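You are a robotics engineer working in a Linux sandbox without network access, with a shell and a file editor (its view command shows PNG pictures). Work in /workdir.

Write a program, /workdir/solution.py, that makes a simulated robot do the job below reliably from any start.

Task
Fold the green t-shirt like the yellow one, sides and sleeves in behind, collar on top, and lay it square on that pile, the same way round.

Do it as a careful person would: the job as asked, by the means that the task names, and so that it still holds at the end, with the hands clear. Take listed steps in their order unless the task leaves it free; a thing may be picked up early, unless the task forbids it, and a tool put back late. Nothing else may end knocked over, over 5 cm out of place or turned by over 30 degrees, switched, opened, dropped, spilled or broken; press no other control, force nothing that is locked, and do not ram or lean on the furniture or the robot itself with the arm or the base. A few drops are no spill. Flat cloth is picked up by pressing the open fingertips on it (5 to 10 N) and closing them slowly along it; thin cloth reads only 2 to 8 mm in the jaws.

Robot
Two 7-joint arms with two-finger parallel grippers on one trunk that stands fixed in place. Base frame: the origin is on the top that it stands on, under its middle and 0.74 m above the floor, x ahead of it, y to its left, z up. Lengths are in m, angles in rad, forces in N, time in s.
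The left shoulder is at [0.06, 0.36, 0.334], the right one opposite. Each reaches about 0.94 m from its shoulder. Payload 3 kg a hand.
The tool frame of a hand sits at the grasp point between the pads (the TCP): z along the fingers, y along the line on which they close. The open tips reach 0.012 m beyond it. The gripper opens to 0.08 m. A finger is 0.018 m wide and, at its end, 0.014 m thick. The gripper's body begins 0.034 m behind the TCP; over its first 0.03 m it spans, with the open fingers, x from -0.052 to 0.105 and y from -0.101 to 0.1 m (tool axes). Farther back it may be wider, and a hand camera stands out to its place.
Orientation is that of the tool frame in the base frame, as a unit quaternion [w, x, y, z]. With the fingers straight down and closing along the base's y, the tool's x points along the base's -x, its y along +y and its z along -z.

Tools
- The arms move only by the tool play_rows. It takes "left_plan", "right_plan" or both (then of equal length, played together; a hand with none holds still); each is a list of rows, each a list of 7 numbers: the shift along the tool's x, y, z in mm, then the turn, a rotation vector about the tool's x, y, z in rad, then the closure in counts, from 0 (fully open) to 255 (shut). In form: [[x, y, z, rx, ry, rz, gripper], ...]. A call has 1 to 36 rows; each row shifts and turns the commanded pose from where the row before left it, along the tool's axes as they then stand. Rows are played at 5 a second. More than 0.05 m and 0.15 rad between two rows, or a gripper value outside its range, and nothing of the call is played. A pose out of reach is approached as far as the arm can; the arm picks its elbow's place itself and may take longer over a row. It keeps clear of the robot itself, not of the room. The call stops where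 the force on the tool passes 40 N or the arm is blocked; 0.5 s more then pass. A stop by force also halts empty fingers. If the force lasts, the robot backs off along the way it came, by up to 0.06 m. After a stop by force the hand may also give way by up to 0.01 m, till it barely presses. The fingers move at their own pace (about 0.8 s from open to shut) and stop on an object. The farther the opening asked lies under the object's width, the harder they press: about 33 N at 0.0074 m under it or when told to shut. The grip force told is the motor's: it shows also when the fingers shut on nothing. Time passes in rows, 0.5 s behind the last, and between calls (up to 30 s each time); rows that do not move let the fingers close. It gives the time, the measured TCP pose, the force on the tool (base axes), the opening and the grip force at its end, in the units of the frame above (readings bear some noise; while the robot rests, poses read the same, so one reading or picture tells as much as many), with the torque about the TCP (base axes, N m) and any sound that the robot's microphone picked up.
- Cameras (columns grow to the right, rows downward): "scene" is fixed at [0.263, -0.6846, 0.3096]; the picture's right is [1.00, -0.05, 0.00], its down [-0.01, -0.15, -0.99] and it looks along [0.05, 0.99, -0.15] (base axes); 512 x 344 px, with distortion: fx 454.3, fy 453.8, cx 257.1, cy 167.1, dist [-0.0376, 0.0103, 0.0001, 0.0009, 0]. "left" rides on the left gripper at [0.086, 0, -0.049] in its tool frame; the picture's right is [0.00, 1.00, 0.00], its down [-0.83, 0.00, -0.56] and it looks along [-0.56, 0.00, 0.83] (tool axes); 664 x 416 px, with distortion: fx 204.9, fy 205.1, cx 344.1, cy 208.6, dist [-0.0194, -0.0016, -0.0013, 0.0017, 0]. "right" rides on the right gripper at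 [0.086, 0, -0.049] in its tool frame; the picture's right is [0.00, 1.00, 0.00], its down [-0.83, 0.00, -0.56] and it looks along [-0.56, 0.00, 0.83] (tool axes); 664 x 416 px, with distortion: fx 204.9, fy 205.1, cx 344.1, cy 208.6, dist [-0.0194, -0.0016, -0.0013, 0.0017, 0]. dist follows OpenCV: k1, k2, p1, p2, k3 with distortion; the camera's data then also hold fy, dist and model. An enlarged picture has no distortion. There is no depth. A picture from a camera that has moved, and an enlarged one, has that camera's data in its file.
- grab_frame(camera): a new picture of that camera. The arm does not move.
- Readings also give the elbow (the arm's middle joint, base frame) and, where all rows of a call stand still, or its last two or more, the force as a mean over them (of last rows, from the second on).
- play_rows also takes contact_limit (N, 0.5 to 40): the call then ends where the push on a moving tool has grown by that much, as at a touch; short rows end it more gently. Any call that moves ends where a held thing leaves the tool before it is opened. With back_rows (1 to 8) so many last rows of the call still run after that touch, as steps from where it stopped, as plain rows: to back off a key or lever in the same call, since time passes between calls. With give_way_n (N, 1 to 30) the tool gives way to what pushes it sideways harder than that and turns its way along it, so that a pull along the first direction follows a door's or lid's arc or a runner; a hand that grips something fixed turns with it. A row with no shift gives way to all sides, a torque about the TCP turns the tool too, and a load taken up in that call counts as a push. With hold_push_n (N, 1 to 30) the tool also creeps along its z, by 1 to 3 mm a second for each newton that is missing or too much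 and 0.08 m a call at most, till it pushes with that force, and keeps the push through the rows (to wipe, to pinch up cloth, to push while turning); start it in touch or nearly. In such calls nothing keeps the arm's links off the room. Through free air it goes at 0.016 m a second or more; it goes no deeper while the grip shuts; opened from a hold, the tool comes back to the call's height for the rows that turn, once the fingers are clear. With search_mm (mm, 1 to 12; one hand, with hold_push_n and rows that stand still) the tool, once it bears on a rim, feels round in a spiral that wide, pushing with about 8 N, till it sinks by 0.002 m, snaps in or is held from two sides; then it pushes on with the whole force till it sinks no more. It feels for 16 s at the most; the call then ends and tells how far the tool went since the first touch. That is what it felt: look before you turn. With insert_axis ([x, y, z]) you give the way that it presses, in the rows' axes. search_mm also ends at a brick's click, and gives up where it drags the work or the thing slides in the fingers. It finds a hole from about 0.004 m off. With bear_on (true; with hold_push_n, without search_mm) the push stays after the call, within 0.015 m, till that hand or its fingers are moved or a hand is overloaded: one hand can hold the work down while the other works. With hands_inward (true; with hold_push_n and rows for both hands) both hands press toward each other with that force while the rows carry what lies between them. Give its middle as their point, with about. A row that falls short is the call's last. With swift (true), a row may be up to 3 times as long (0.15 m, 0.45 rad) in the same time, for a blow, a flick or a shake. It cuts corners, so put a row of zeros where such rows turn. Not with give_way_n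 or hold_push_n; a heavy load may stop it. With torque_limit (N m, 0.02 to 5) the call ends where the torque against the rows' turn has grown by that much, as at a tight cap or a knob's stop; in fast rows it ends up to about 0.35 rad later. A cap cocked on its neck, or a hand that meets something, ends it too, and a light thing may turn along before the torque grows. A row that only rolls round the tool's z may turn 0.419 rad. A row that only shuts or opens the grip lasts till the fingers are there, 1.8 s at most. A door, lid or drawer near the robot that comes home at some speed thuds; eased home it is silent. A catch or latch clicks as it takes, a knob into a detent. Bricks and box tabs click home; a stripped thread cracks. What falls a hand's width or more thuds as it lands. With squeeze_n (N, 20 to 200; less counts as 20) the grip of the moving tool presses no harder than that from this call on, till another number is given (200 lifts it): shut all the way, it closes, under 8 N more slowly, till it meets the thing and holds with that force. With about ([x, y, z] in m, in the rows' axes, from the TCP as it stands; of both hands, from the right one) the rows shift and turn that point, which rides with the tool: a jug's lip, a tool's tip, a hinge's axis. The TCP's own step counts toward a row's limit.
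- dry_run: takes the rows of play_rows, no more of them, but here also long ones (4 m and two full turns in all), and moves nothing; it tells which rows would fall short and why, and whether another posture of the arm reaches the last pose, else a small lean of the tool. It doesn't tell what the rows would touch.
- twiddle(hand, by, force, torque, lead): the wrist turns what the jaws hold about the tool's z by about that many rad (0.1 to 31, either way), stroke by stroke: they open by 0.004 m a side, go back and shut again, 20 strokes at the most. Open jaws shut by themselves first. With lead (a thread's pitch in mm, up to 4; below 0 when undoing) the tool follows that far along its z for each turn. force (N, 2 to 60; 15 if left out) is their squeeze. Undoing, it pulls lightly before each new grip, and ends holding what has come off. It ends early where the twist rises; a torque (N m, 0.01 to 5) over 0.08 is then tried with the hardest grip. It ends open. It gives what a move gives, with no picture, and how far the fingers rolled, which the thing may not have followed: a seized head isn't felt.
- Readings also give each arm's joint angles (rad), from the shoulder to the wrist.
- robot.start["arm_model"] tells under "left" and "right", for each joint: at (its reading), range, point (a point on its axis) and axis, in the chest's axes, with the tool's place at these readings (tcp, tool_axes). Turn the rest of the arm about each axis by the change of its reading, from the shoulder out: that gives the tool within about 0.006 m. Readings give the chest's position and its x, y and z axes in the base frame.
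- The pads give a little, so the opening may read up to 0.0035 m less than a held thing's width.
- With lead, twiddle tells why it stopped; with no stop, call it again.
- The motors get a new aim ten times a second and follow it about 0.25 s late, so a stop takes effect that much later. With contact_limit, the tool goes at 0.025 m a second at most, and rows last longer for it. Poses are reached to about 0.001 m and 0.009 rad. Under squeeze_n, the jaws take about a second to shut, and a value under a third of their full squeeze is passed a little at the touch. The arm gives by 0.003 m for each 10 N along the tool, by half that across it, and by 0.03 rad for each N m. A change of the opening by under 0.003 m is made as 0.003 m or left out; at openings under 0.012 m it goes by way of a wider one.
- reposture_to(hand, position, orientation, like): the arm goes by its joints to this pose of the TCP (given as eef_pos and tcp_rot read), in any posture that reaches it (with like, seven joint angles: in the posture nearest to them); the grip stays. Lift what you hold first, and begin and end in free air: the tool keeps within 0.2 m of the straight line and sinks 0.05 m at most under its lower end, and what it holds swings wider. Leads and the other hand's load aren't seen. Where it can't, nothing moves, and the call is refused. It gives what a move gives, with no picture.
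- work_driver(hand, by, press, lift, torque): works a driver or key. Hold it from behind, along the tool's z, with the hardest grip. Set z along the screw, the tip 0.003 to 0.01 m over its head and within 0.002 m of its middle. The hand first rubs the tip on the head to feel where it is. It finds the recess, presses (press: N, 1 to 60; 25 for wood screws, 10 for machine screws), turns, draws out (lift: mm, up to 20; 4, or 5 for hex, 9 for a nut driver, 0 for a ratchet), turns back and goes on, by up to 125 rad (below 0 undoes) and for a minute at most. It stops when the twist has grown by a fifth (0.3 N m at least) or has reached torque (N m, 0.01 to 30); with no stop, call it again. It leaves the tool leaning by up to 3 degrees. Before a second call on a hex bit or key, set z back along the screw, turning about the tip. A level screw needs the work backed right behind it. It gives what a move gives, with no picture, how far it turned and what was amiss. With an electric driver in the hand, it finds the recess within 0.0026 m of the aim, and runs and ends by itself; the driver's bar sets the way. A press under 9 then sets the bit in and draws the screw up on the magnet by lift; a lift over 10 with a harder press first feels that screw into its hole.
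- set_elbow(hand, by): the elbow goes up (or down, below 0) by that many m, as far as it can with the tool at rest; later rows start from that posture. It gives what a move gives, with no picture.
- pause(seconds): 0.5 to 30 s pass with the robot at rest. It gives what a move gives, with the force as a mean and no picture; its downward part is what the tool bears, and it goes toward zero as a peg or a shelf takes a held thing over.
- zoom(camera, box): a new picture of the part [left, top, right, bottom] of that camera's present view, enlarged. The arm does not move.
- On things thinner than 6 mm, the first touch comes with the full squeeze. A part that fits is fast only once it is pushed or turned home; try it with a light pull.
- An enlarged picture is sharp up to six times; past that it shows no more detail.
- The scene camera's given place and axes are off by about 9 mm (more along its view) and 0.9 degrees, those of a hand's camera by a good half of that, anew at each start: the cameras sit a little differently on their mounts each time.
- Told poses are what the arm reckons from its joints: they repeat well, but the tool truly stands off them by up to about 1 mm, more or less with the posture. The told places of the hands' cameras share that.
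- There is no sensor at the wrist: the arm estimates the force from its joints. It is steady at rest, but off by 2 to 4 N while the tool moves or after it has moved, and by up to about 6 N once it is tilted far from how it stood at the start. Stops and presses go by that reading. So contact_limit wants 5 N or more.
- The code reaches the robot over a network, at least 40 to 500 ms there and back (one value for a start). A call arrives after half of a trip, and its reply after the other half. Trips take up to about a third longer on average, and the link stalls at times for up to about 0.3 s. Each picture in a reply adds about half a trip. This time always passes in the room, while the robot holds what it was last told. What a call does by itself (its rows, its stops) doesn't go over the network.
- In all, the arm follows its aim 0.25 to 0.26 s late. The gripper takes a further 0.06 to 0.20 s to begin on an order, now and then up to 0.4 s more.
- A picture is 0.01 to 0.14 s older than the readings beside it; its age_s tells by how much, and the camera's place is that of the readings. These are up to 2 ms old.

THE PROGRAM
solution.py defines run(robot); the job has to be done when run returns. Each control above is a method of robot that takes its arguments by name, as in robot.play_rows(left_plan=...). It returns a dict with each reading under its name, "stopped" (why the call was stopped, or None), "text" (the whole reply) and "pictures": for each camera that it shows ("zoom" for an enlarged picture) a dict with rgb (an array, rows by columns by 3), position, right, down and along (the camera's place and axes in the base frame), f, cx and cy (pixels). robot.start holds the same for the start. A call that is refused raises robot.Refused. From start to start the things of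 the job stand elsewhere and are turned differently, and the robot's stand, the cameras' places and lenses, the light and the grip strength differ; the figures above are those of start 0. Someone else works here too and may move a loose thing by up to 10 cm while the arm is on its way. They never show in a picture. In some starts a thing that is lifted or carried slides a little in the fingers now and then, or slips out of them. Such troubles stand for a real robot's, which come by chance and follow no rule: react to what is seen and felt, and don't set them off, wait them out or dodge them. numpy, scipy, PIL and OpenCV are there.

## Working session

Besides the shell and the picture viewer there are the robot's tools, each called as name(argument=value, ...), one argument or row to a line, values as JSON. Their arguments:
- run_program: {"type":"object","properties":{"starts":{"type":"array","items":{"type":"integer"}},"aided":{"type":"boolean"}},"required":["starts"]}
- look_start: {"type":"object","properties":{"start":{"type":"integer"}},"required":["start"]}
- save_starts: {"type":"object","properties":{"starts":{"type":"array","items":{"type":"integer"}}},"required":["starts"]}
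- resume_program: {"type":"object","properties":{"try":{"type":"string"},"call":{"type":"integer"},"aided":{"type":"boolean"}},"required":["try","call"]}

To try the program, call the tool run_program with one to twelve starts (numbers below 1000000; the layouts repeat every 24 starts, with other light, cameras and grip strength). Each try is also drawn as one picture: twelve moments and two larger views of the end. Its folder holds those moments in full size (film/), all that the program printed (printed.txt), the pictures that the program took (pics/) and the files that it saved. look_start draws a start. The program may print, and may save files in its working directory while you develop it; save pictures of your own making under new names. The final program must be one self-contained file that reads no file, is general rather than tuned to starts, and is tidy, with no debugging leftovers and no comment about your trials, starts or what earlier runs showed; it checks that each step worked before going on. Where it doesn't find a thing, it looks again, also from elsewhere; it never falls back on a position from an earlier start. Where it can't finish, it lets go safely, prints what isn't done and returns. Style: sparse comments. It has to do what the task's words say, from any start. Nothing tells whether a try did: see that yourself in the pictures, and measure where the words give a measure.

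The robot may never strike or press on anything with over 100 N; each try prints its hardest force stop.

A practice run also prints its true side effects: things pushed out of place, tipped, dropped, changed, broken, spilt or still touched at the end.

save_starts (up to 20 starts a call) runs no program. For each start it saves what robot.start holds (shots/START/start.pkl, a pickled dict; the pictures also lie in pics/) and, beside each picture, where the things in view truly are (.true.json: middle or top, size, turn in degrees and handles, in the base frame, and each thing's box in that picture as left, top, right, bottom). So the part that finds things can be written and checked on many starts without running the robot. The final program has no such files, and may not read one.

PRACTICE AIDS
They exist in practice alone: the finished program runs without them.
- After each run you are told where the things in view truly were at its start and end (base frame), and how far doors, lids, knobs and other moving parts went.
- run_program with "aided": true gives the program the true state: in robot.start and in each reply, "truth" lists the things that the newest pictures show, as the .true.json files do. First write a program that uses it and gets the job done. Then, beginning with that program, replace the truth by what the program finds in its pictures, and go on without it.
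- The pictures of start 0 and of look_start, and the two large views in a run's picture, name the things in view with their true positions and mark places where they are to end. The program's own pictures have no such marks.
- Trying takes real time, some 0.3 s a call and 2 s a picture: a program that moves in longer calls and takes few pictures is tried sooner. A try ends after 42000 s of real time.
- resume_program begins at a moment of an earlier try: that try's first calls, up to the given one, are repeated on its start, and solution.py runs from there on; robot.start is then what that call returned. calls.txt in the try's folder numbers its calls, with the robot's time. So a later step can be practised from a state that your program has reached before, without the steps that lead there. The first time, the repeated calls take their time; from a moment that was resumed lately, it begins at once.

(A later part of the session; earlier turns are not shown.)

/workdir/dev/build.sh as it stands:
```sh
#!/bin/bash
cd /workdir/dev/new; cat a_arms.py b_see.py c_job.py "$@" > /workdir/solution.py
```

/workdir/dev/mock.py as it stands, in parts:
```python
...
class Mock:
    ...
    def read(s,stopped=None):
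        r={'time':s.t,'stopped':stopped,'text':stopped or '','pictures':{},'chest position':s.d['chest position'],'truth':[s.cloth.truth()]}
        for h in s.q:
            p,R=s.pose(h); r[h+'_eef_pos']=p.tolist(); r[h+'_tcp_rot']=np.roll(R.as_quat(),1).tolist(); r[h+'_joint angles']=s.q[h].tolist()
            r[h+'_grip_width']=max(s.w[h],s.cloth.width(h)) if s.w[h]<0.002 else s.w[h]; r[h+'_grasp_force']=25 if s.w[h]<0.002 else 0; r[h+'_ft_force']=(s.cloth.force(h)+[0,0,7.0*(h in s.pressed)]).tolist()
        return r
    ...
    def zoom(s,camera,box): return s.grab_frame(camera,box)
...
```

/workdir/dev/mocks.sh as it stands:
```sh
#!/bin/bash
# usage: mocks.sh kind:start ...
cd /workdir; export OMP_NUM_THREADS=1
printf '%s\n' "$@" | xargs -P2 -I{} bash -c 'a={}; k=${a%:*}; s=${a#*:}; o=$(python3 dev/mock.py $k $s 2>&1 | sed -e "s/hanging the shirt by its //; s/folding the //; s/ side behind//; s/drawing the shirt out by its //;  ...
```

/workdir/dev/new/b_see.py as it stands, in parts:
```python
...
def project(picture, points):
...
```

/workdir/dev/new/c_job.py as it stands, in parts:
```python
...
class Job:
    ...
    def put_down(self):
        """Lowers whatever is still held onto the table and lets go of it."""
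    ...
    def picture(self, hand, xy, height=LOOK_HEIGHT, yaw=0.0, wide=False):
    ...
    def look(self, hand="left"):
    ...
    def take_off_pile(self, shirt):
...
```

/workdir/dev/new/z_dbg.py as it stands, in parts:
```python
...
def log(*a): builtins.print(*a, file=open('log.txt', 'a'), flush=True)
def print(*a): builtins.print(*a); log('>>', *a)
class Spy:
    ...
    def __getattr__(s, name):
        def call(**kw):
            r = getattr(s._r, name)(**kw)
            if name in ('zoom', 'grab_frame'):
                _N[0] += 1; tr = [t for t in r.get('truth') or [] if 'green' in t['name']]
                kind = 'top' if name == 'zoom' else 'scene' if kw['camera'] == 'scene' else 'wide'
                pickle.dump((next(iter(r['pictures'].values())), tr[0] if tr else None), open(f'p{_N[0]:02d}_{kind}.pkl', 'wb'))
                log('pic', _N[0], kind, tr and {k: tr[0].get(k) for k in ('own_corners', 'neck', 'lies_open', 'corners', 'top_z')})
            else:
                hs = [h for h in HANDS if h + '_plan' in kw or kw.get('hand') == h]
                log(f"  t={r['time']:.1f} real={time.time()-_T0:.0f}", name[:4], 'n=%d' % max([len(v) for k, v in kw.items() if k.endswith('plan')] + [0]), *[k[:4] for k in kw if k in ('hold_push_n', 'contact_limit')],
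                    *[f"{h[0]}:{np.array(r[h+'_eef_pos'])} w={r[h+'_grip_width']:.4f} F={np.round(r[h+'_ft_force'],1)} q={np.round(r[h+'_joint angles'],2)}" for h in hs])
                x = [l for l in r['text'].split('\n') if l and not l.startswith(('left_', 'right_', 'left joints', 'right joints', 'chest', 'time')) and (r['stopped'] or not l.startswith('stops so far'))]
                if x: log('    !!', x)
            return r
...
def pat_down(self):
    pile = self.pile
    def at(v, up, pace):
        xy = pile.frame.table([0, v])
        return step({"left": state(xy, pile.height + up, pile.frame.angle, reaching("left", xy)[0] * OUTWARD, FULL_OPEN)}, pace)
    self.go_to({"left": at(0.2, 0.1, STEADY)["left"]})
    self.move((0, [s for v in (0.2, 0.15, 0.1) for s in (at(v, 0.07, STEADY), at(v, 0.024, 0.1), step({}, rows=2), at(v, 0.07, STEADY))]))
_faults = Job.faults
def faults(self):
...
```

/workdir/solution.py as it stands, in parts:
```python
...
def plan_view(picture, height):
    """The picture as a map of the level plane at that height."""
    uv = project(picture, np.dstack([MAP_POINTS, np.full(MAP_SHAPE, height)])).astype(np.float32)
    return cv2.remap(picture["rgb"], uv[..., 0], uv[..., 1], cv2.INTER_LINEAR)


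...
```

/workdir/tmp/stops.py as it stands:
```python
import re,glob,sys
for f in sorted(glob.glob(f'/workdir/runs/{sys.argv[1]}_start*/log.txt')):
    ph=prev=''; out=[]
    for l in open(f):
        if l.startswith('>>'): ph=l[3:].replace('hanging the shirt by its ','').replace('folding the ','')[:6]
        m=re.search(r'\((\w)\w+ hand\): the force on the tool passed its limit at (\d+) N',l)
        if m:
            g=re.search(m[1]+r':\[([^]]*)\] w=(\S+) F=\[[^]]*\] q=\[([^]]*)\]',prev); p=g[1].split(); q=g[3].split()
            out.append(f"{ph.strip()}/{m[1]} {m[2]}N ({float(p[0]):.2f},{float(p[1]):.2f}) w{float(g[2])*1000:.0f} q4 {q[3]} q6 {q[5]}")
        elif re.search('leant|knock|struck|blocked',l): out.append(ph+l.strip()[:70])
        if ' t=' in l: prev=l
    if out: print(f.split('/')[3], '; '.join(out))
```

```bash
cd /workdir; python3 - <<'E'
p='/workdir/dev/new/z_dbg.py'; s=open(p).read()
s=s.replace("kind = 'top' if name == 'zoom' else 'scene' if kw['camera'] == 'scene' else 'wide'","kind = ('side' if kw['camera'] == 'scene' else 'top') if name == 'zoom' else 'scene' if kw['camera'] == 'scene' else 'wide'")
s=s[:s.index("_faults = Job.faults")]+'''def side_view(self):
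    u, v = project(self.robot.start["pictures"]["scene"], np.r_[self.pile.centre, 0.06])
    self.robot.zoom(camera="scene", box=[int(u - 75), int(v - 50), int(u + 75), int(v + 50)])
_faults = Job.faults
def faults(self):
    out = _faults(self); side_view(self); log('>> pats'); pat_down(self); _faults(self); side_view(self)
    try:
        self.take_off_pile(self.look()); self.look(); self.picture("left", self.pile.centre, 0.6)
    except Trouble as t: print("take off:", t); self.put_down()
    return out
Job.faults = faults
LAST_START, TIME_LIMIT = 0, 300
'''
open(p,'w').write(s)
E
dev/build.sh z_dbg.py; dev/mocks.sh near:7 far:9; tail -12 runs/m_start9/log.txt | cut -c1-200; mkdir -p dev/v21; cp dev/new/*.py dev/v21/
```

```text
== far:9: first;second;pile;2 edges [ 0.004 -0.023  0.002 -0.006] size [-0.001 -0.036] collar 0.004 0.58 0 bulges [0.008 0.003 0.006] angle 0.005;taking the shirt off the pile;not done: it is not square on the pile; it is not the size of the others;start 9 sim 131 real 18 ;
  find_pile [0.321 0.334] a 0.000 h 0.046 size 0.224 0.188 err [-0.001  0.004 -0.006] front 0.516
   infeasible:  repos 1
== near:7: first;second;pile;2 edges [-0.002 -0.023 -0.    -0.   ] size [-0.009 -0.03 ] collar -0.004 0.89 2 bulges [0.002 0.003 0.008] angle 0.036;taking the shirt off the pile;not done: it is not square on the pile; it is not the size of the others;start 7 sim 136 real 18 ;
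  find_pile [0.322 0.535] a -0.000 h 0.046 size 0.228 0.194 err [-0.001 -0.001  0.003] front 0.520
   infeasible:  repos 1
  plan 5 options cpu 0.0 best ['0.2']
    chose 0 base 0.0 leans l0.6,0.0 |  |
  t=126.8 real=18 play n=5 l:[ 0.394 -0.061  0.461] w=0.0800 F=[0. 0. 0.] q=[0.58 0.21 0.18 1.47 0.38 1.89 0.8 ]
pic 16 top {'own_corners': [[0.387, -0.026, 0.002], [0.398, -0.066, 0.002], [0.364, -0.051, 0.002], [0.374, -0.082, 0.002]], 'neck': [0.396, -0.018, 0.012], 'lies_open': 0, 'corners': None, 'top_z': N
  plan 5 options cpu 0.0 best ['0.0']
    chose 0 base 0.0 leans l0.6,0.0 |  |
  t=129.0 real=18 play n=5 l:[0.364 0.334 0.511] w=0.0800 F=[0. 0. 0.] q=[ 0.29 -0.38 -0.18  1.97  0.01  2.14  0.14]
pic 17 top {'own_corners': [[0.387, -0.026, 0.002], [0.398, -0.066, 0.002], [0.364, -0.051, 0.002], [0.374, -0.082, 0.002]], 'neck': [0.396, -0.018, 0.012], 'lies_open': 0, 'corners': None, 'top_z': N
  plan 5 options cpu 0.0 best ['0.1']
    chose 0 base 0.0 leans l0.2,0.0 |  |
  t=131.0 real=18 play n=4 l:[0.46 0.49 0.33] w=0.0800 F=[0. 0. 0.] q=[ 0.24 -0.27 -0.49  2.29 -0.19  1.33 -0.55]
>> not done: it is not square on the pile; it is not the size of the others
```

run_program(
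  starts=[17,18,19,20,21,23,24,29,31,33,38,40],
  aided=true,
)

```text
start 17: the program ran to its end; ended at 305 s after 118 calls; force stops 0; side effects: none; picture: runs/021_start17/film.png
truly, at the start (base frame, m): green t-shirt middle [0.254, -0.037, 0.022], its own corners (two of the hem, then the upper outer ends) [[0.31, -0.034, 0.003], [0.248, -0.041, 0.002], [0.247, 0.033, 0.001], [0.253, -0.16, 0.002]], the middle of its top edge [0.199, -0.052, 0.002], 22% lying open
truly, at the end (base frame, m): green t-shirt middle [0.405, -0.065, 0.033], its own corners (two of the hem, then the upper outer ends) [[0.394, -0.101, 0.01], [0.388, -0.042, 0.001], [0.341, -0.077, 0.017], [0.341, -0.043, 0.014]], the middle of its top edge [0.298, -0.029, 0.004], 19% lying open; folded yellow t-shirt middle [0.319, 0.335, 0.031], turned 91.0 degrees; folded cream t-shirt middle [0.32, 0.343, 0.01], turned 89.0 degrees
drawing the shirt out by its tips
hanging the shirt by its top
hanging the shirt by its hem
folding the first side behind
folding the second side behind
folding the shirt across and onto the pile
edges [ 0.005  0.    -0.004  0.001] size [-0.005 -0.006] collar -0.016 0.67 0 bulges [0.005 0.006 0.015] angle 0.094
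edges [ 0.006 -0.002 -0.009  0.003] size [-0.011 -0.006] collar -0.010 0.68 0 bulges [0.006 0.005 0.006] angle 0.062
taking the shirt off the pile
not done: something sticks out

start 18: the program ran to its end; ended at 319 s after 114 calls; force stops 2, the hardest at 56 N; side effects: none; picture: runs/021_start18/film.png
truly, at the start (base frame, m): green t-shirt middle [0.27, -0.004, 0.022], its own corners (two of the hem, then the upper outer ends) [[0.326, -0.003, 0.003], [0.264, -0.008, 0.002], [0.265, 0.066, 0.001], [0.265, -0.127, 0.002]], the middle of its top edge [0.214, -0.018, 0.002], 22% lying open; folded yellow t-shirt middle [0.319, 0.435, 0.031], turned 91.0 degrees; folded cream t-shirt middle [0.32, 0.443, 0.01], turned 89.0 degrees
truly, at the end (base frame, m): green t-shirt middle [0.335, -0.017, 0.011], its own corners (two of the hem, then the upper outer ends) [[0.47, -0.074, 0.009], [0.475, 0.071, 0.006], [0.208, 0.115, 0.013], [0.278, -0.124, 0.001]], the middle of its top edge [0.233, -0.014, 0.003], 61% lying open; folded yellow t-shirt middle [0.319, 0.435, 0.031], turned 91.0 degrees; folded cream t-shirt middle [0.32, 0.443, 0.01], turned 89.0 degrees
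drawing the shirt out by its tips
hanging the shirt by its top
hanging the shirt by its hem
drawing the shirt out by its tips
hanging the shirt by its top
hanging the shirt by its hem
not done: the shirt is not folded and not on the pile

start 19: the program ran to its end; ended at 341 s after 98 calls; force stops 1, the hardest at 51 N; side effects: none; picture: runs/021_start19/film.png
truly, at the start (base frame, m): green t-shirt middle [0.198, 0.065, 0.022], its own corners (two of the hem, then the upper outer ends) [[0.253, 0.066, 0.003], [0.191, 0.061, 0.002], [0.192, 0.135, 0.001], [0.192, -0.058, 0.002]], the middle of its top edge [0.141, 0.051, 0.002], 22% lying open; folded yellow t-shirt middle [0.319, 0.435, 0.031], turned 91.0 degrees; folded cream t-shirt middle [0.32, 0.443, 0.01], turned 89.0 degrees
truly, at the end (base frame, m): green t-shirt middle [0.262, -0.006, 0.013], its own corners (two of the hem, then the upper outer ends) [[0.16, 0.146, 0.002], [0.306, 0.028, 0.001], [0.122, -0.168, 0.001], [0.417, 0.095, 0.001]], the middle of its top edge [0.297, -0.049, 0.01], 43% lying open; folded yellow t-shirt middle [0.319, 0.435, 0.031], turned 91.0 degrees; folded cream t-shirt middle [0.32, 0.443, 0.01], turned 89.0 degrees
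drawing the shirt out by its tips
hanging the shirt by its top
hanging the shirt by its hem
folding the first side behind
drawing the shirt out by its tips
hanging the shirt by its top
not done: the shirt is not folded and not on the pile

start 20: the program ran to its end; ended at 452 s after 155 calls; force stops 0; side effects: none; picture: runs/021_start20/film.png
truly, at the start (base frame, m): green t-shirt middle [0.28, 0.074, 0.022], its own corners (two of the hem, then the upper outer ends) [[0.317, 0.116, 0.003], [0.279, 0.067, 0.002], [0.225, 0.117, 0.001], [0.367, -0.013, 0.002]], the middle of its top edge [0.253, 0.023, 0.002], 22% lying open; folded yellow t-shirt middle [0.319, 0.435, 0.031], turned 91.0 degrees; folded cream t-shirt middle [0.32, 0.443, 0.01], turned 89.0 degrees
truly, at the end (base frame, m): green t-shirt middle [0.312, -0.015, 0.003], its own corners (two of the hem, then the upper outer ends) [[0.122, 0.152, 0.002], [0.431, 0.21, 0.009], [0.541, -0.068, -0.033], [0.094, -0.151, 0.002]], the middle of its top edge [0.349, -0.203, 0.002], 93% lying open; folded yellow t-shirt middle [0.318, 0.435, 0.031], turned 91.0 degrees; folded cream t-shirt middle [0.319, 0.443, 0.01], turned 89.0 degrees
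drawing the shirt out by its tips
hanging the shirt by its top
hanging the shirt by its hem
folding the first side behind
folding the second side behind
folding the shirt across and onto the pile
edges [ 0.013  0.008 -0.001 -0.002] size [ 0.005 -0.001] collar -0.005 0.85 0 bulges [0.008 0.003 0.006] angle 0.072
setback: 542 is not a number from 0 to 512
taking the shirt off the pile
drawing the shirt out by its tips
hanging the shirt by its top
not done: the shirt is not folded and not on the pile

start 21: the program ran to its end; ended at 386 s after 130 calls; force stops 0; side effects: none; picture: runs/021_start21/film.png
truly, at the start (base frame, m): green t-shirt middle [0.26, -0.08, 0.022], its own corners (two of the hem, then the upper outer ends) [[0.31, -0.055, 0.003], [0.256, -0.086, 0.002], [0.226, -0.018, 0.001], [0.307, -0.194, 0.002]], the middle of its top edge [0.215, -0.116, 0.002], 22% lying open
truly, at the end (base frame, m): green t-shirt middle [0.267, -0.08, 0.008], its own corners (two of the hem, then the upper outer ends) [[0.475, 0.092, 0.002], [0.462, -0.202, 0.002], [0.184, -0.213, 0.042], [0.141, 0.098, 0.001]], the middle of its top edge [0.153, -0.154, 0.021], 72% lying open; folded yellow t-shirt middle [0.318, 0.335, 0.031], turned 91.0 degrees; folded cream t-shirt middle [0.319, 0.344, 0.01], turned 89.0 degrees
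drawing the shirt out by its tips
hanging the shirt by its top
hanging the shirt by its hem
hanging the shirt by its hem
hanging the shirt by its top
folding the first side behind
folding the second side behind
drawing the shirt out by its tips
hanging the shirt by its top
not done: the shirt is not folded and not on the pile

start 23: the program ran to its end; ended at 349 s after 113 calls; force stops 2, the hardest at 62 N; side effects: none; picture: runs/021_start23/film.png
truly, at the start (base frame, m): green t-shirt middle [0.231, 0.056, 0.022], its own corners (two of the hem, then the upper outer ends) [[0.278, 0.086, 0.003], [0.228, 0.05, 0.002], [0.19, 0.113, 0.001], [0.291, -0.052, 0.002]], the middle of its top edge [0.19, 0.015, 0.002], 21% lying open; folded yellow t-shirt middle [0.319, 0.435, 0.031], turned 91.0 degrees; folded cream t-shirt middle [0.32, 0.443, 0.01], turned 89.0 degrees
truly, at the end (base frame, m): green t-shirt middle [0.27, -0.005, 0.008], its own corners (two of the hem, then the upper outer ends) [[0.489, -0.151, 0.002], [0.465, 0.146, 0.002], [0.154, 0.173, 0.001], [0.148, -0.208, 0.001]], the middle of its top edge [0.147, -0.028, 0.002], 77% lying open; folded yellow t-shirt middle [0.318, 0.435, 0.031], turned 91.0 degrees; folded cream t-shirt middle [0.319, 0.443, 0.01], turned 89.0 degrees
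drawing the shirt out by its tips
hanging the shirt by its top
hanging the shirt by its hem
folding the first side behind
folding the second side behind
drawing the shirt out by its tips
hanging the shirt by its top
not done: the shirt is not folded and not on the pile

start 24: the program ran to its end; ended at 360 s after 116 calls; force stops 0; side effects: none; picture: runs/021_start24/film.png
truly, at the start (base frame, m): green t-shirt middle [0.217, 0.018, 0.022], its own corners (two of the hem, then the upper outer ends) [[0.268, 0.04, 0.003], [0.212, 0.013, 0.002], [0.185, 0.081, 0.001], [0.258, -0.098, 0.002]], the middle of its top edge [0.17, -0.016, 0.002], 22% lying open; folded yellow t-shirt middle [0.319, 0.435, 0.031], turned 91.0 degrees; folded cream t-shirt middle [0.32, 0.443, 0.01], turned 89.0 degrees
truly, at the end (base frame, m): green t-shirt middle [0.332, -0.031, 0.006], its own corners (two of the hem, then the upper outer ends) [[0.113, 0.098, 0.01], [0.134, -0.166, 0.002], [0.449, -0.19, 0.001], [0.461, 0.138, 0.003]], the middle of its top edge [0.536, -0.021, -0.006], 82% lying open; folded yellow t-shirt middle [0.319, 0.435, 0.031], turned 91.0 degrees; folded cream t-shirt middle [0.32, 0.443, 0.01], turned 89.0 degrees
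drawing the shirt out by its tips
hanging the shirt by its top
hanging the shirt by its hem
folding the first side behind
drawing the shirt out by its tips
hanging the shirt by its top
not done: the shirt is not folded and not on the pile

start 29: the program ran to its end; ended at 406 s after 145 calls; force stops 1, the hardest at 77 N; side effects: none; picture: runs/021_start29/film.png
truly, at the start (base frame, m): green t-shirt middle [0.297, 0.069, 0.022], its own corners (two of the hem, then the upper outer ends) [[0.344, 0.099, 0.003], [0.294, 0.063, 0.002], [0.256, 0.126, 0.001], [0.356, -0.039, 0.002]], the middle of its top edge [0.256, 0.028, 0.002], 22% lying open; folded yellow t-shirt middle [0.319, 0.435, 0.031], turned 91.0 degrees; folded cream t-shirt middle [0.32, 0.443, 0.01], turned 89.0 degrees
truly, at the end (base frame, m): green t-shirt middle [0.385, -0.013, 0.008], its own corners (two of the hem, then the upper outer ends) [[0.465, 0.21, 0.002], [0.234, 0.138, 0.003], [0.3, -0.184, 0.008], [0.245, -0.049, 0.004]], the middle of its top edge [0.466, -0.187, 0.001], 57% lying open; folded yellow t-shirt middle [0.318, 0.435, 0.031], turned 91.0 degrees; folded cream t-shirt middle [0.319, 0.443, 0.01], turned 89.0 degrees
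drawing the shirt out by its tips
hanging the shirt by its top
hanging the shirt by its hem
folding the first side behind
folding the second side behind
folding the shirt across and onto the pile
edges [0.001 0.004 0.03  0.003] size [ 0.024 -0.   ] collar -0.004 0.88 0 bulges [0.002 0.002 0.016] angle -0.015
setback: 521 is not a number from 0 to 512
taking the shirt off the pile
drawing the shirt out by its tips
hanging the shirt by its top
setback: the top of the shirt is not spread
not done: the shirt is not folded and not on the pile

start 31: the program ran to its end; ended at 324 s after 111 calls; force stops 0; side effects: none; picture: runs/021_start31/film.png
truly, at the start (base frame, m): green t-shirt middle [0.251, 0.119, 0.022], its own corners (two of the hem, then the upper outer ends) [[0.301, 0.144, 0.003], [0.247, 0.113, 0.002], [0.216, 0.18, 0.001], [0.299, 0.006, 0.002]], the middle of its top edge [0.206, 0.083, 0.002], 22% lying open; folded yellow t-shirt middle [0.319, 0.535, 0.031], turned 91.0 degrees
truly, at the end (base frame, m): green t-shirt middle [0.398, -0.011, 0.01], its own corners (two of the hem, then the upper outer ends) [[0.465, 0.147, 0.001], [0.317, 0.169, 0.002], [0.437, -0.1, 0.005], [0.348, -0.111, 0.001]], the middle of its top edge [0.399, -0.197, 0.002], 43% lying open; folded yellow t-shirt middle [0.319, 0.535, 0.031], turned 91.0 degrees; folded cream t-shirt middle [0.319, 0.543, 0.01], turned 89.0 degrees
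drawing the shirt out by its tips
setback: a pinch caught no cloth
drawing the shirt out by its tips
hanging the shirt by its top
hanging the shirt by its top
hanging the shirt by its hem
folding the first side behind
folding the second side behind
not done: the shirt is not folded and not on the pile

start 33: the program ran to its end; ended at 336 s after 120 calls; force stops 0; side effects: kid tee on the floor; picture: runs/021_start33/film.png
truly, at the start (base frame, m): green t-shirt middle [0.22, -0.069, 0.022], its own corners (two of the hem, then the upper outer ends) [[0.264, -0.035, 0.003], [0.217, -0.076, 0.002], [0.174, -0.016, 0.001], [0.289, -0.172, 0.002]], the middle of its top edge [0.183, -0.114, 0.002], 22% lying open
truly, at the end (base frame, m): folded yellow t-shirt middle [0.318, 0.335, 0.031], turned 91.0 degrees; folded cream t-shirt middle [0.319, 0.344, 0.01], turned 89.0 degrees
drawing the shirt out by its tips
hanging the shirt by its top
hanging the shirt by its hem
hanging the shirt by its top
hanging the shirt by its hem
hanging the shirt by its top
hanging the shirt by its hem
drawing the shirt out by its tips
setback: it found no way there; nothing moved
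not done: the shirt is not folded and not on the pile

start 38: the program ran to its end; ended at 239 s after 141 calls; force stops 0; side effects: kid tee on the floor; picture: runs/021_start38/film.png
truly, at the start (base frame, m): green t-shirt middle [0.294, 0.079, 0.022], its own corners (two of the hem, then the upper outer ends) [[0.341, 0.108, 0.003], [0.291, 0.073, 0.002], [0.253, 0.136, 0.001], [0.352, -0.03, 0.002]], the middle of its top edge [0.253, 0.038, 0.002], 22% lying open; folded yellow t-shirt middle [0.319, 0.435, 0.031], turned 91.0 degrees; folded cream t-shirt middle [0.32, 0.443, 0.01], turned 89.0 degrees
truly, at the end (base frame, m): folded yellow t-shirt middle [0.318, 0.435, 0.031], turned 91.0 degrees; folded cream t-shirt middle [0.319, 0.443, 0.01], turned 89.0 degrees
drawing the shirt out by its tips
hanging the shirt by its top
drawing the shirt out by its tips
setback: it found no way there; nothing moved
setback: it found no way there; nothing moved
setback: it found no way there; nothing moved
setback: it found no way there; nothing moved
setback: it found no way there; nothing moved
setback: it found no way there; nothing moved
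setback: it found no way there; nothing moved
setback: it found no way there; nothing moved
setback: it found no way there; nothing moved
setback: it found no way there; nothing moved
setback: it found no way there; nothing moved
setback: it found no way there; nothing moved
not done: the shirt is not folded and not on the pile

start 40: the program ran to its end; ended at 314 s after 98 calls; force stops 0; side effects: none; picture: runs/021_start40/film.png
truly, at the start (base frame, m): green t-shirt middle [0.217, 0.079, 0.022], its own corners (two of the hem, then the upper outer ends) [[0.268, 0.101, 0.003], [0.212, 0.074, 0.002], [0.186, 0.142, 0.001], [0.257, -0.037, 0.002]], the middle of its top edge [0.17, 0.046, 0.002], 22% lying open; folded yellow t-shirt middle [0.319, 0.435, 0.031], turned 91.0 degrees; folded cream t-shirt middle [0.32, 0.443, 0.01], turned 89.0 degrees
truly, at the end (base frame, m): green t-shirt middle [0.278, 0.005, 0.01], its own corners (two of the hem, then the upper outer ends) [[0.466, -0.171, 0.009], [0.469, 0.145, 0.002], [0.177, 0.176, 0.001], [0.16, -0.165, 0.001]], the middle of its top edge [0.166, 0.027, 0.002], 70% lying open; folded yellow t-shirt middle [0.319, 0.435, 0.031], turned 91.0 degrees; folded cream t-shirt middle [0.32, 0.443, 0.01], turned 89.0 degrees
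drawing the shirt out by its tips
hanging the shirt by its top
hanging the shirt by its hem
folding the first side behind
drawing the shirt out by its tips
hanging the shirt by its top
not done: the shirt is not folded and not on the pile
```

```bash
cd /workdir; python3 dev/tops2.py 021 18,19,21,23,24,40 "3:" 0.42 11; cp tmp/a.png tmp/b1.png; python3 dev/tops2.py 021 33,38,31,17,20,29 "2:" 0.42 11; cp tmp/a.png tmp/b2.png
```

```text
(no output)
```

View /workdir/tmp/b1.png

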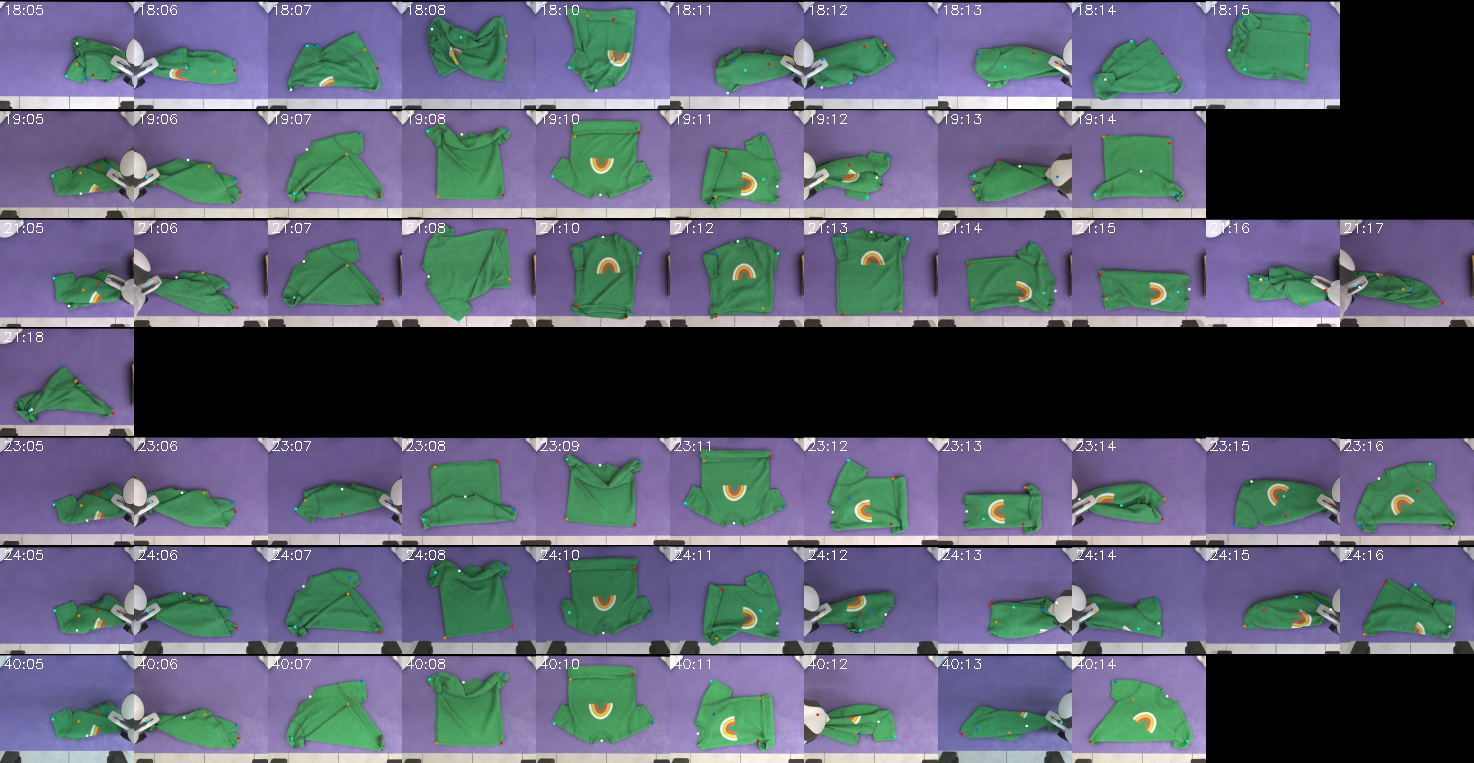

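View /workdir/tmp/b2.png

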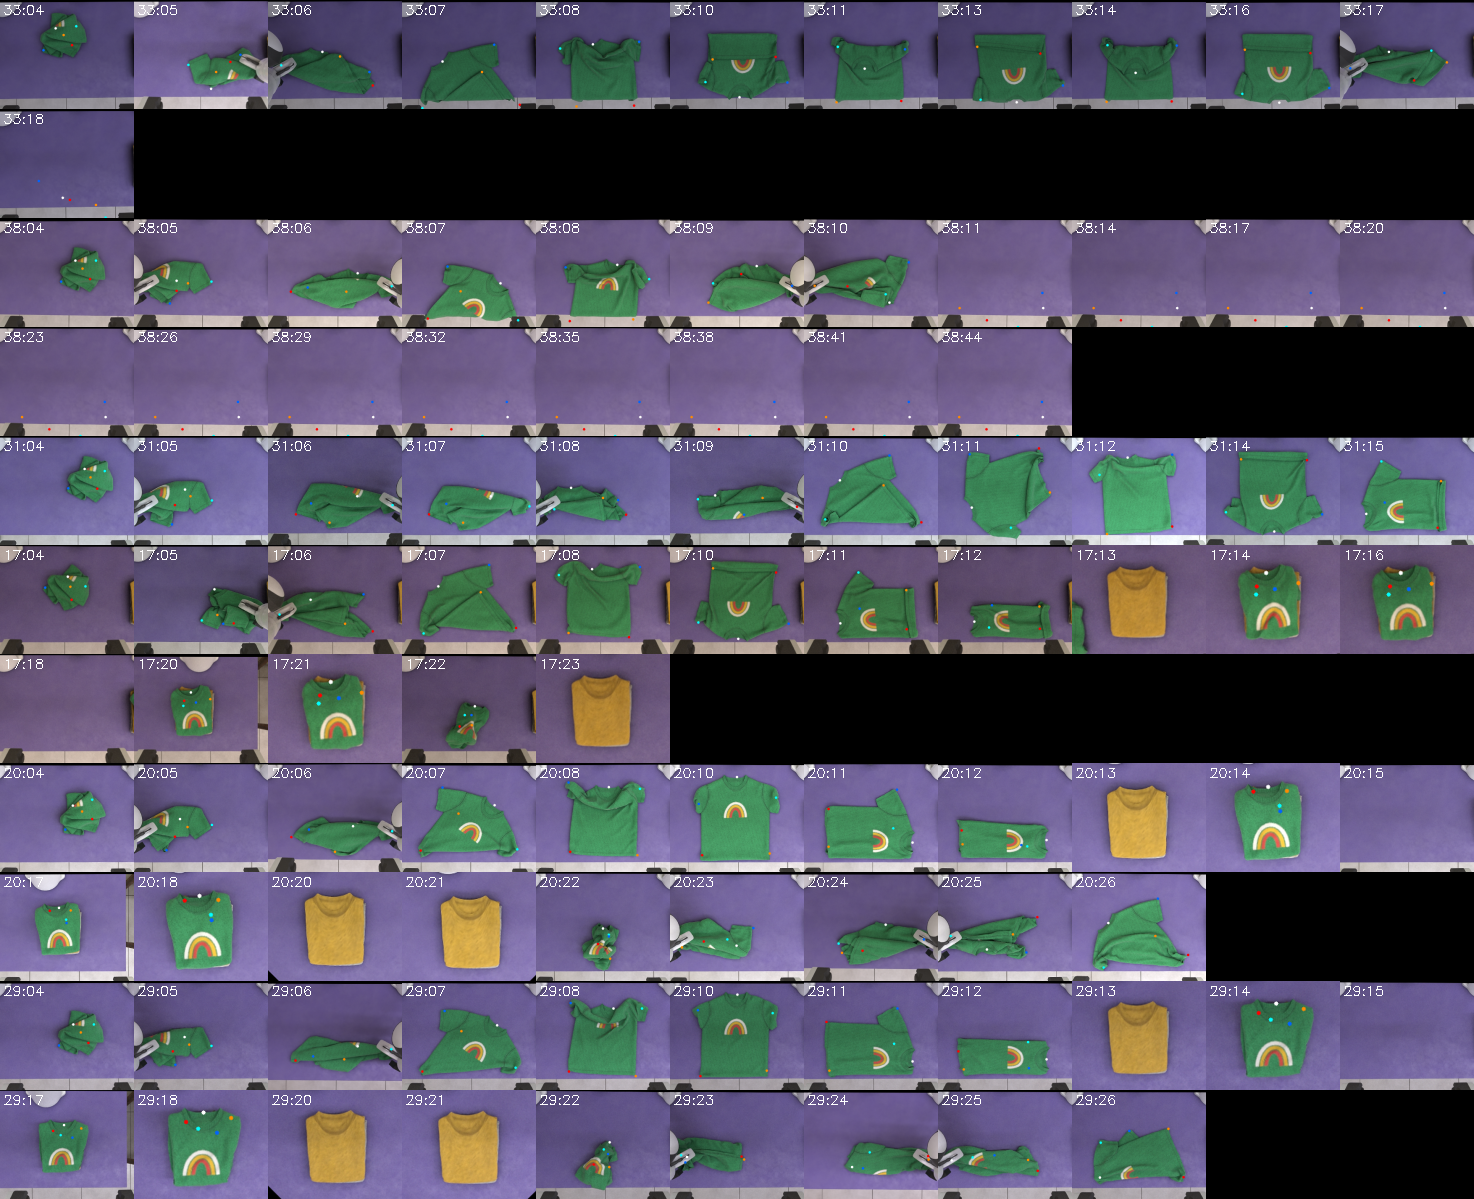

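```bash
cd /workdir; for s in 17 18 19 20 21 23 24 29 31 33 38 40; do echo "$s $(grep -m1 find_pile runs/021_start$s/log.txt) | $(grep -oE 't=[0-9.]+ real=[0-9]+' runs/021_start$s/log.txt | tail -1)"; done; for s in 19 24 31 17; do echo "== $s"; grep -m1 -A5 "front_faces" runs/021_start$s/log.txt | sed -E 's/real=[0-9]+//; s/F=\[[^]]*\]//g' | cut -c1-260; done; python3 tmp/stops.py 021
```

```text
17   find_pile [0.322 0.335] a 0.026 h 0.043 size 0.217 0.180 err [-0.003 -0.006 -0.011] front 0.518 | t=304.3 real=7773
18   find_pile [0.322 0.434] a 0.022 h 0.044 size 0.223 0.184 err [-0.    -0.     0.006] front 0.520 | t=318.8 real=8044
19   find_pile [0.321 0.435] a 0.024 h 0.043 size 0.221 0.183 err [0.003 0.002 0.006] front 0.516 | t=340.7 real=8172
20   find_pile [0.322 0.434] a 0.032 h 0.043 size 0.219 0.182 err [ 0.005 -0.007 -0.001] front 0.518 | t=451.6 real=10110
21   find_pile [0.321 0.336] a 0.022 h 0.042 size 0.219 0.183 err [-0.001 -0.007  0.001] front 0.518 | t=386.4 real=8999
23   find_pile [0.321 0.435] a 0.028 h 0.043 size 0.222 0.185 err [ 0.004 -0.001  0.012] front 0.516 | t=348.5 real=8834
24   find_pile [0.321 0.436] a 0.034 h 0.044 size 0.216 0.180 err [-0.     0.004 -0.007] front 0.518 | t=359.6 real=8553
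29   find_pile [0.322 0.435] a 0.037 h 0.044 size 0.217 0.181 err [-0.003 -0.002 -0.002] front 0.520 | t=405.9 real=9727
31   find_pile [0.321 0.535] a 0.032 h 0.047 size 0.219 0.182 err [ 0.004 -0.004 -0.002] front 0.518 | t=323.8 real=7656
33   find_pile [0.322 0.335] a 0.045 h 0.042 size 0.221 0.184 err [-0.003 -0.002  0.008] front 0.612 | t=335.8 real=7830
38   find_pile [0.322 0.434] a 0.008 h 0.044 size 0.217 0.180 err [-0.002 -0.002 -0.007] front 0.626 | t=239.1 real=5032
40   find_pile [0.322 0.434] a 0.022 h 0.044 size 0.222 0.185 err [0.003 0.004 0.009] front 0.518 | t=313.7 real=7721
== 19
  front_faces_robot False guess False half 0.140
  plan 12 options cpu 0.3 best ['3.4']
    chose 2 base 1.5 leans l0.3,0.0 r0.3,0.0 |  | l0.3,0.0 r0.3,0.0 | l0.3,0.0 r0.3,0.0 | l0.7,-0.2 r0.7,0.2 | l0.9,-0.2 r0.9,0.0 |
  t=172.7  play n=23 l:[0.155 0.138 0.101] w=0.0043  q=[ 0.76  0.11  0.07  2.74  0.53  1.16 -1.2 ] r:[ 0.154 -0.14   0.101] w=0.0039  q=[ 1.08  0.06 -0.29  2.8   0.68  1.11 -1.35]
  t=174.2  play n=3 l:[0.166 0.138 0.15 ] w=0.0223  q=[ 0.74 -0.04  0.06  2.73  0.48  1.31 -1.13] r:[ 0.165 -0.141  0.151] w=0.0218  q=[ 1.04 -0.11 -0.31  2.8   0.55  1.24 -1.22]
  plan 5 options cpu 0.0 best ['0.9']
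== 24
  front_faces_robot False guess False half 0.143
  plan 12 options cpu 0.4 best ['3.3']
    chose 2 base 1.5 leans l0.3,0.0 r0.3,0.0 |  | l0.3,0.0 r0.3,0.0 | l0.3,0.0 r0.3,0.0 | l0.7,-0.2 r0.7,0.2 | l0.9,-0.2 r0.9,0.0 |
  t=154.3  play n=22 l:[0.158 0.138 0.1  ] w=0.0041  q=[ 0.66  0.12  0.16  2.73  0.52  1.15 -1.19] r:[ 0.158 -0.139  0.1  ] w=0.0033  q=[ 0.77  0.07  0.    2.8   0.66  1.1  -1.35]
  t=156.1  play n=3 l:[0.169 0.139 0.15 ] w=0.0218  q=[ 0.63 -0.04  0.15  2.72  0.48  1.31 -1.14] r:[ 0.168 -0.138  0.15 ] w=0.0215  q=[ 0.74 -0.1  -0.01  2.79  0.59  1.25 -1.25]
  plan 5 options cpu 0.0 best ['0.9']
== 31
  front_faces_robot False guess False half 0.144
  plan 12 options cpu 0.3 best ['3.0']
    chose 0 base 0.5 leans l0.3,0.0 r0.3,0.0 |  | l0.3,0.0 r0.3,0.0 | l0.3,0.0 r0.3,0.0 | l0.7,-0.2 r0.5,0.4 | l0.5,-0.4 r0.5,0.2 |
  t=263.9  play n=24 l:[0.153 0.137 0.036] w=0.0047  q=[ 0.47  0.27  0.52  2.78  0.1   0.74 -0.68] r:[ 0.155 -0.138  0.035] w=0.0044  q=[ 0.72  0.18  0.31  2.88  0.52  0.58 -1.01]
  t=265.5  play n=3 l:[0.164 0.137 0.085] w=0.0216  q=[ 0.43  0.06  0.58  2.79  0.21  0.92 -0.77] r:[ 0.164 -0.138  0.085] w=0.0224  q=[ 0.7  -0.04  0.3   2.9   0.48  0.77 -0.96]
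  plan 5 options cpu 0.0 best ['2.2']
== 17
  front_faces_robot False guess False half 0.138
  plan 12 options cpu 0.3 best ['3.3']
    chose 4 base 1.7 leans l0.3,0.0 r0.3,0.0 |  | l0.3,0.0 r0.3,0.0 | l0.3,0.0 r0.3,0.0 | l0.5,-0.2 r0.7,0.2 | l0.7,0.0 r0.7,0.2 |
  t=154.8  play n=22 l:[0.174 0.108 0.061] w=0.0042  q=[ 0.57  0.17  0.32  2.77  0.68  0.81 -1.29] r:[ 0.175 -0.166  0.061] w=0.0042  q=[ 0.85  0.13 -0.04  2.83  0.49  0.88 -1.23]
  t=156.6  play n=3 l:[0.185 0.109 0.111] w=0.0220  q=[ 0.54 -0.01  0.31  2.78  0.63  0.98 -1.22] r:[ 0.185 -0.166  0.111] w=0.0224  q=[ 0.83 -0.05 -0.06  2.84  0.4   1.04 -1.14]
  plan 5 options cpu 0.1 best ['1.2']
021_start18 top/l 54N (0.24,0.09) w2 q4 2.7 q6 0.52; drawin/l 56N (0.33,0.08) w45 q4 2.66 q6 0.21
021_start19 hem/l 51N (0.43,0.13) w39 q4 2.55 q6 0.17
021_start23 top/l 52N (0.20,0.09) w32 q4 2.7 q6 0.62; top/l 62N (0.20,0.09) w4 q4 2.7 q6 0.62
021_start29 second/l 77N (0.34,0.16) w40 q4 2.68 q6 0.38
```

```bash
cd /workdir; cat > tmp/fe.py <<'E'
import sys,glob,pickle,re,numpy as np,importlib.util,os,cv2
os.chdir('/workdir/tmp')
sp=importlib.util.spec_from_file_location('sol','/workdir/solution.py'); S=importlib.util.module_from_spec(sp); sp.loader.exec_module(S)
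ims=[]
for s in (33,38,17,40):
    p,t=pickle.load(open(f'/workdir/runs/021_start{s}/p01_wide.pkl','rb')); ims.append(S.plan_view(p,0)[120:,:,::-1])
cv2.imwrite('a.png',np.vstack([np.hstack(ims[:2]),np.hstack(ims[2:])]))
E
python3 tmp/fe.py; cp tmp/a.png tmp/b1.png; python3 dev/fits.py 021_start18/p0[78]_top.pkl 021_start18/p1[45]_top.pkl 021_start21/p0[78]_top.pkl 021_start31/p1[01]_top.pkl 021_start19/p07_top.pkl 021_start29/p26_top.pkl; for s in 18 21 31; do grep -E "open_diag|draw_out|tip_grip|^>>" runs/021_start$s/log.txt | cut -c1-110 | head -13; echo; done
```

```text
0.10567975044250488
>> drawing the shirt out by its tips
  tip_grip [ 0.274 -0.135] [ 0.272 -0.1  ] notch 0.026
  tip_grip [0.226 0.089] [0.24  0.056] notch 0.017
  tip_grip [ 0.379 -0.03 ] [ 0.346 -0.02 ] notch 0.020
  tip_grip [0.242 0.023] [0.258 0.054] notch 0.042
  tip_grip [0.439 0.165] [0.416 0.138] notch 0.004
  draw_out {'right': 0.042422318471096516, 'left': 0.0036032731041205817}
  open_diagonally 0.63 ['0.007', '0.024']
>> hanging the shirt by its top
  tip_grip [0.205 0.102] [0.238 0.09 ] notch 0.012
  tip_grip [ 0.462 -0.227] [ 0.444 -0.196] notch 0.024
>> hanging the shirt by its hem
>> drawing the shirt out by its tips

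>> drawing the shirt out by its tips
  tip_grip [ 0.316 -0.195] [ 0.3   -0.164] notch 0.024
  tip_grip [ 0.179 -0.013] [ 0.206 -0.036] notch 0.020
  tip_grip [ 0.371 -0.06 ] [ 0.336 -0.064] notch 0.020
  tip_grip [ 0.336 -0.117] [ 0.354 -0.088] notch 0.030
  tip_grip [0.47  0.121] [0.472 0.086] notch 0.060
  draw_out {'right': 0.03025827977515313, 'left': 0.05982485581413079}
  open_diagonally -0.63 ['0.010', '0.011']
>> hanging the shirt by its top
  tip_grip [0.448 0.173] [0.436 0.14 ] notch 0.010
  tip_grip [ 0.163 -0.022] [ 0.198 -0.016] notch 0.039
>> hanging the shirt by its hem
>> hanging the shirt by its hem

>> drawing the shirt out by its tips
  tip_grip [0.308 0.005] [0.294 0.036] notch 0.022
  tip_grip [0.169 0.197] [0.194 0.172] notch 0.010
  tip_grip [0.361 0.142] [0.326 0.138] notch 0.021
  tip_grip [0.362 0.053] [0.354 0.018] notch 0.025
  tip_grip [ 0.417 -0.185] [ 0.4   -0.154] notch 0.015
>> setback: a pinch caught no cloth
>> drawing the shirt out by its tips
  tip_grip [0.36  0.297] [0.376 0.256] notch 0.033
  tip_grip [ 0.42  -0.189] [ 0.402 -0.15 ] notch 0.017
  tip_grip [ 0.495 -0.032] [ 0.454 -0.018] notch 0.024
  tip_grip [0.416 0.115] [0.414 0.08 ] notch 0.018
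  tip_grip [ 0.342 -0.187] [ 0.364 -0.16 ] notch 0.019
```

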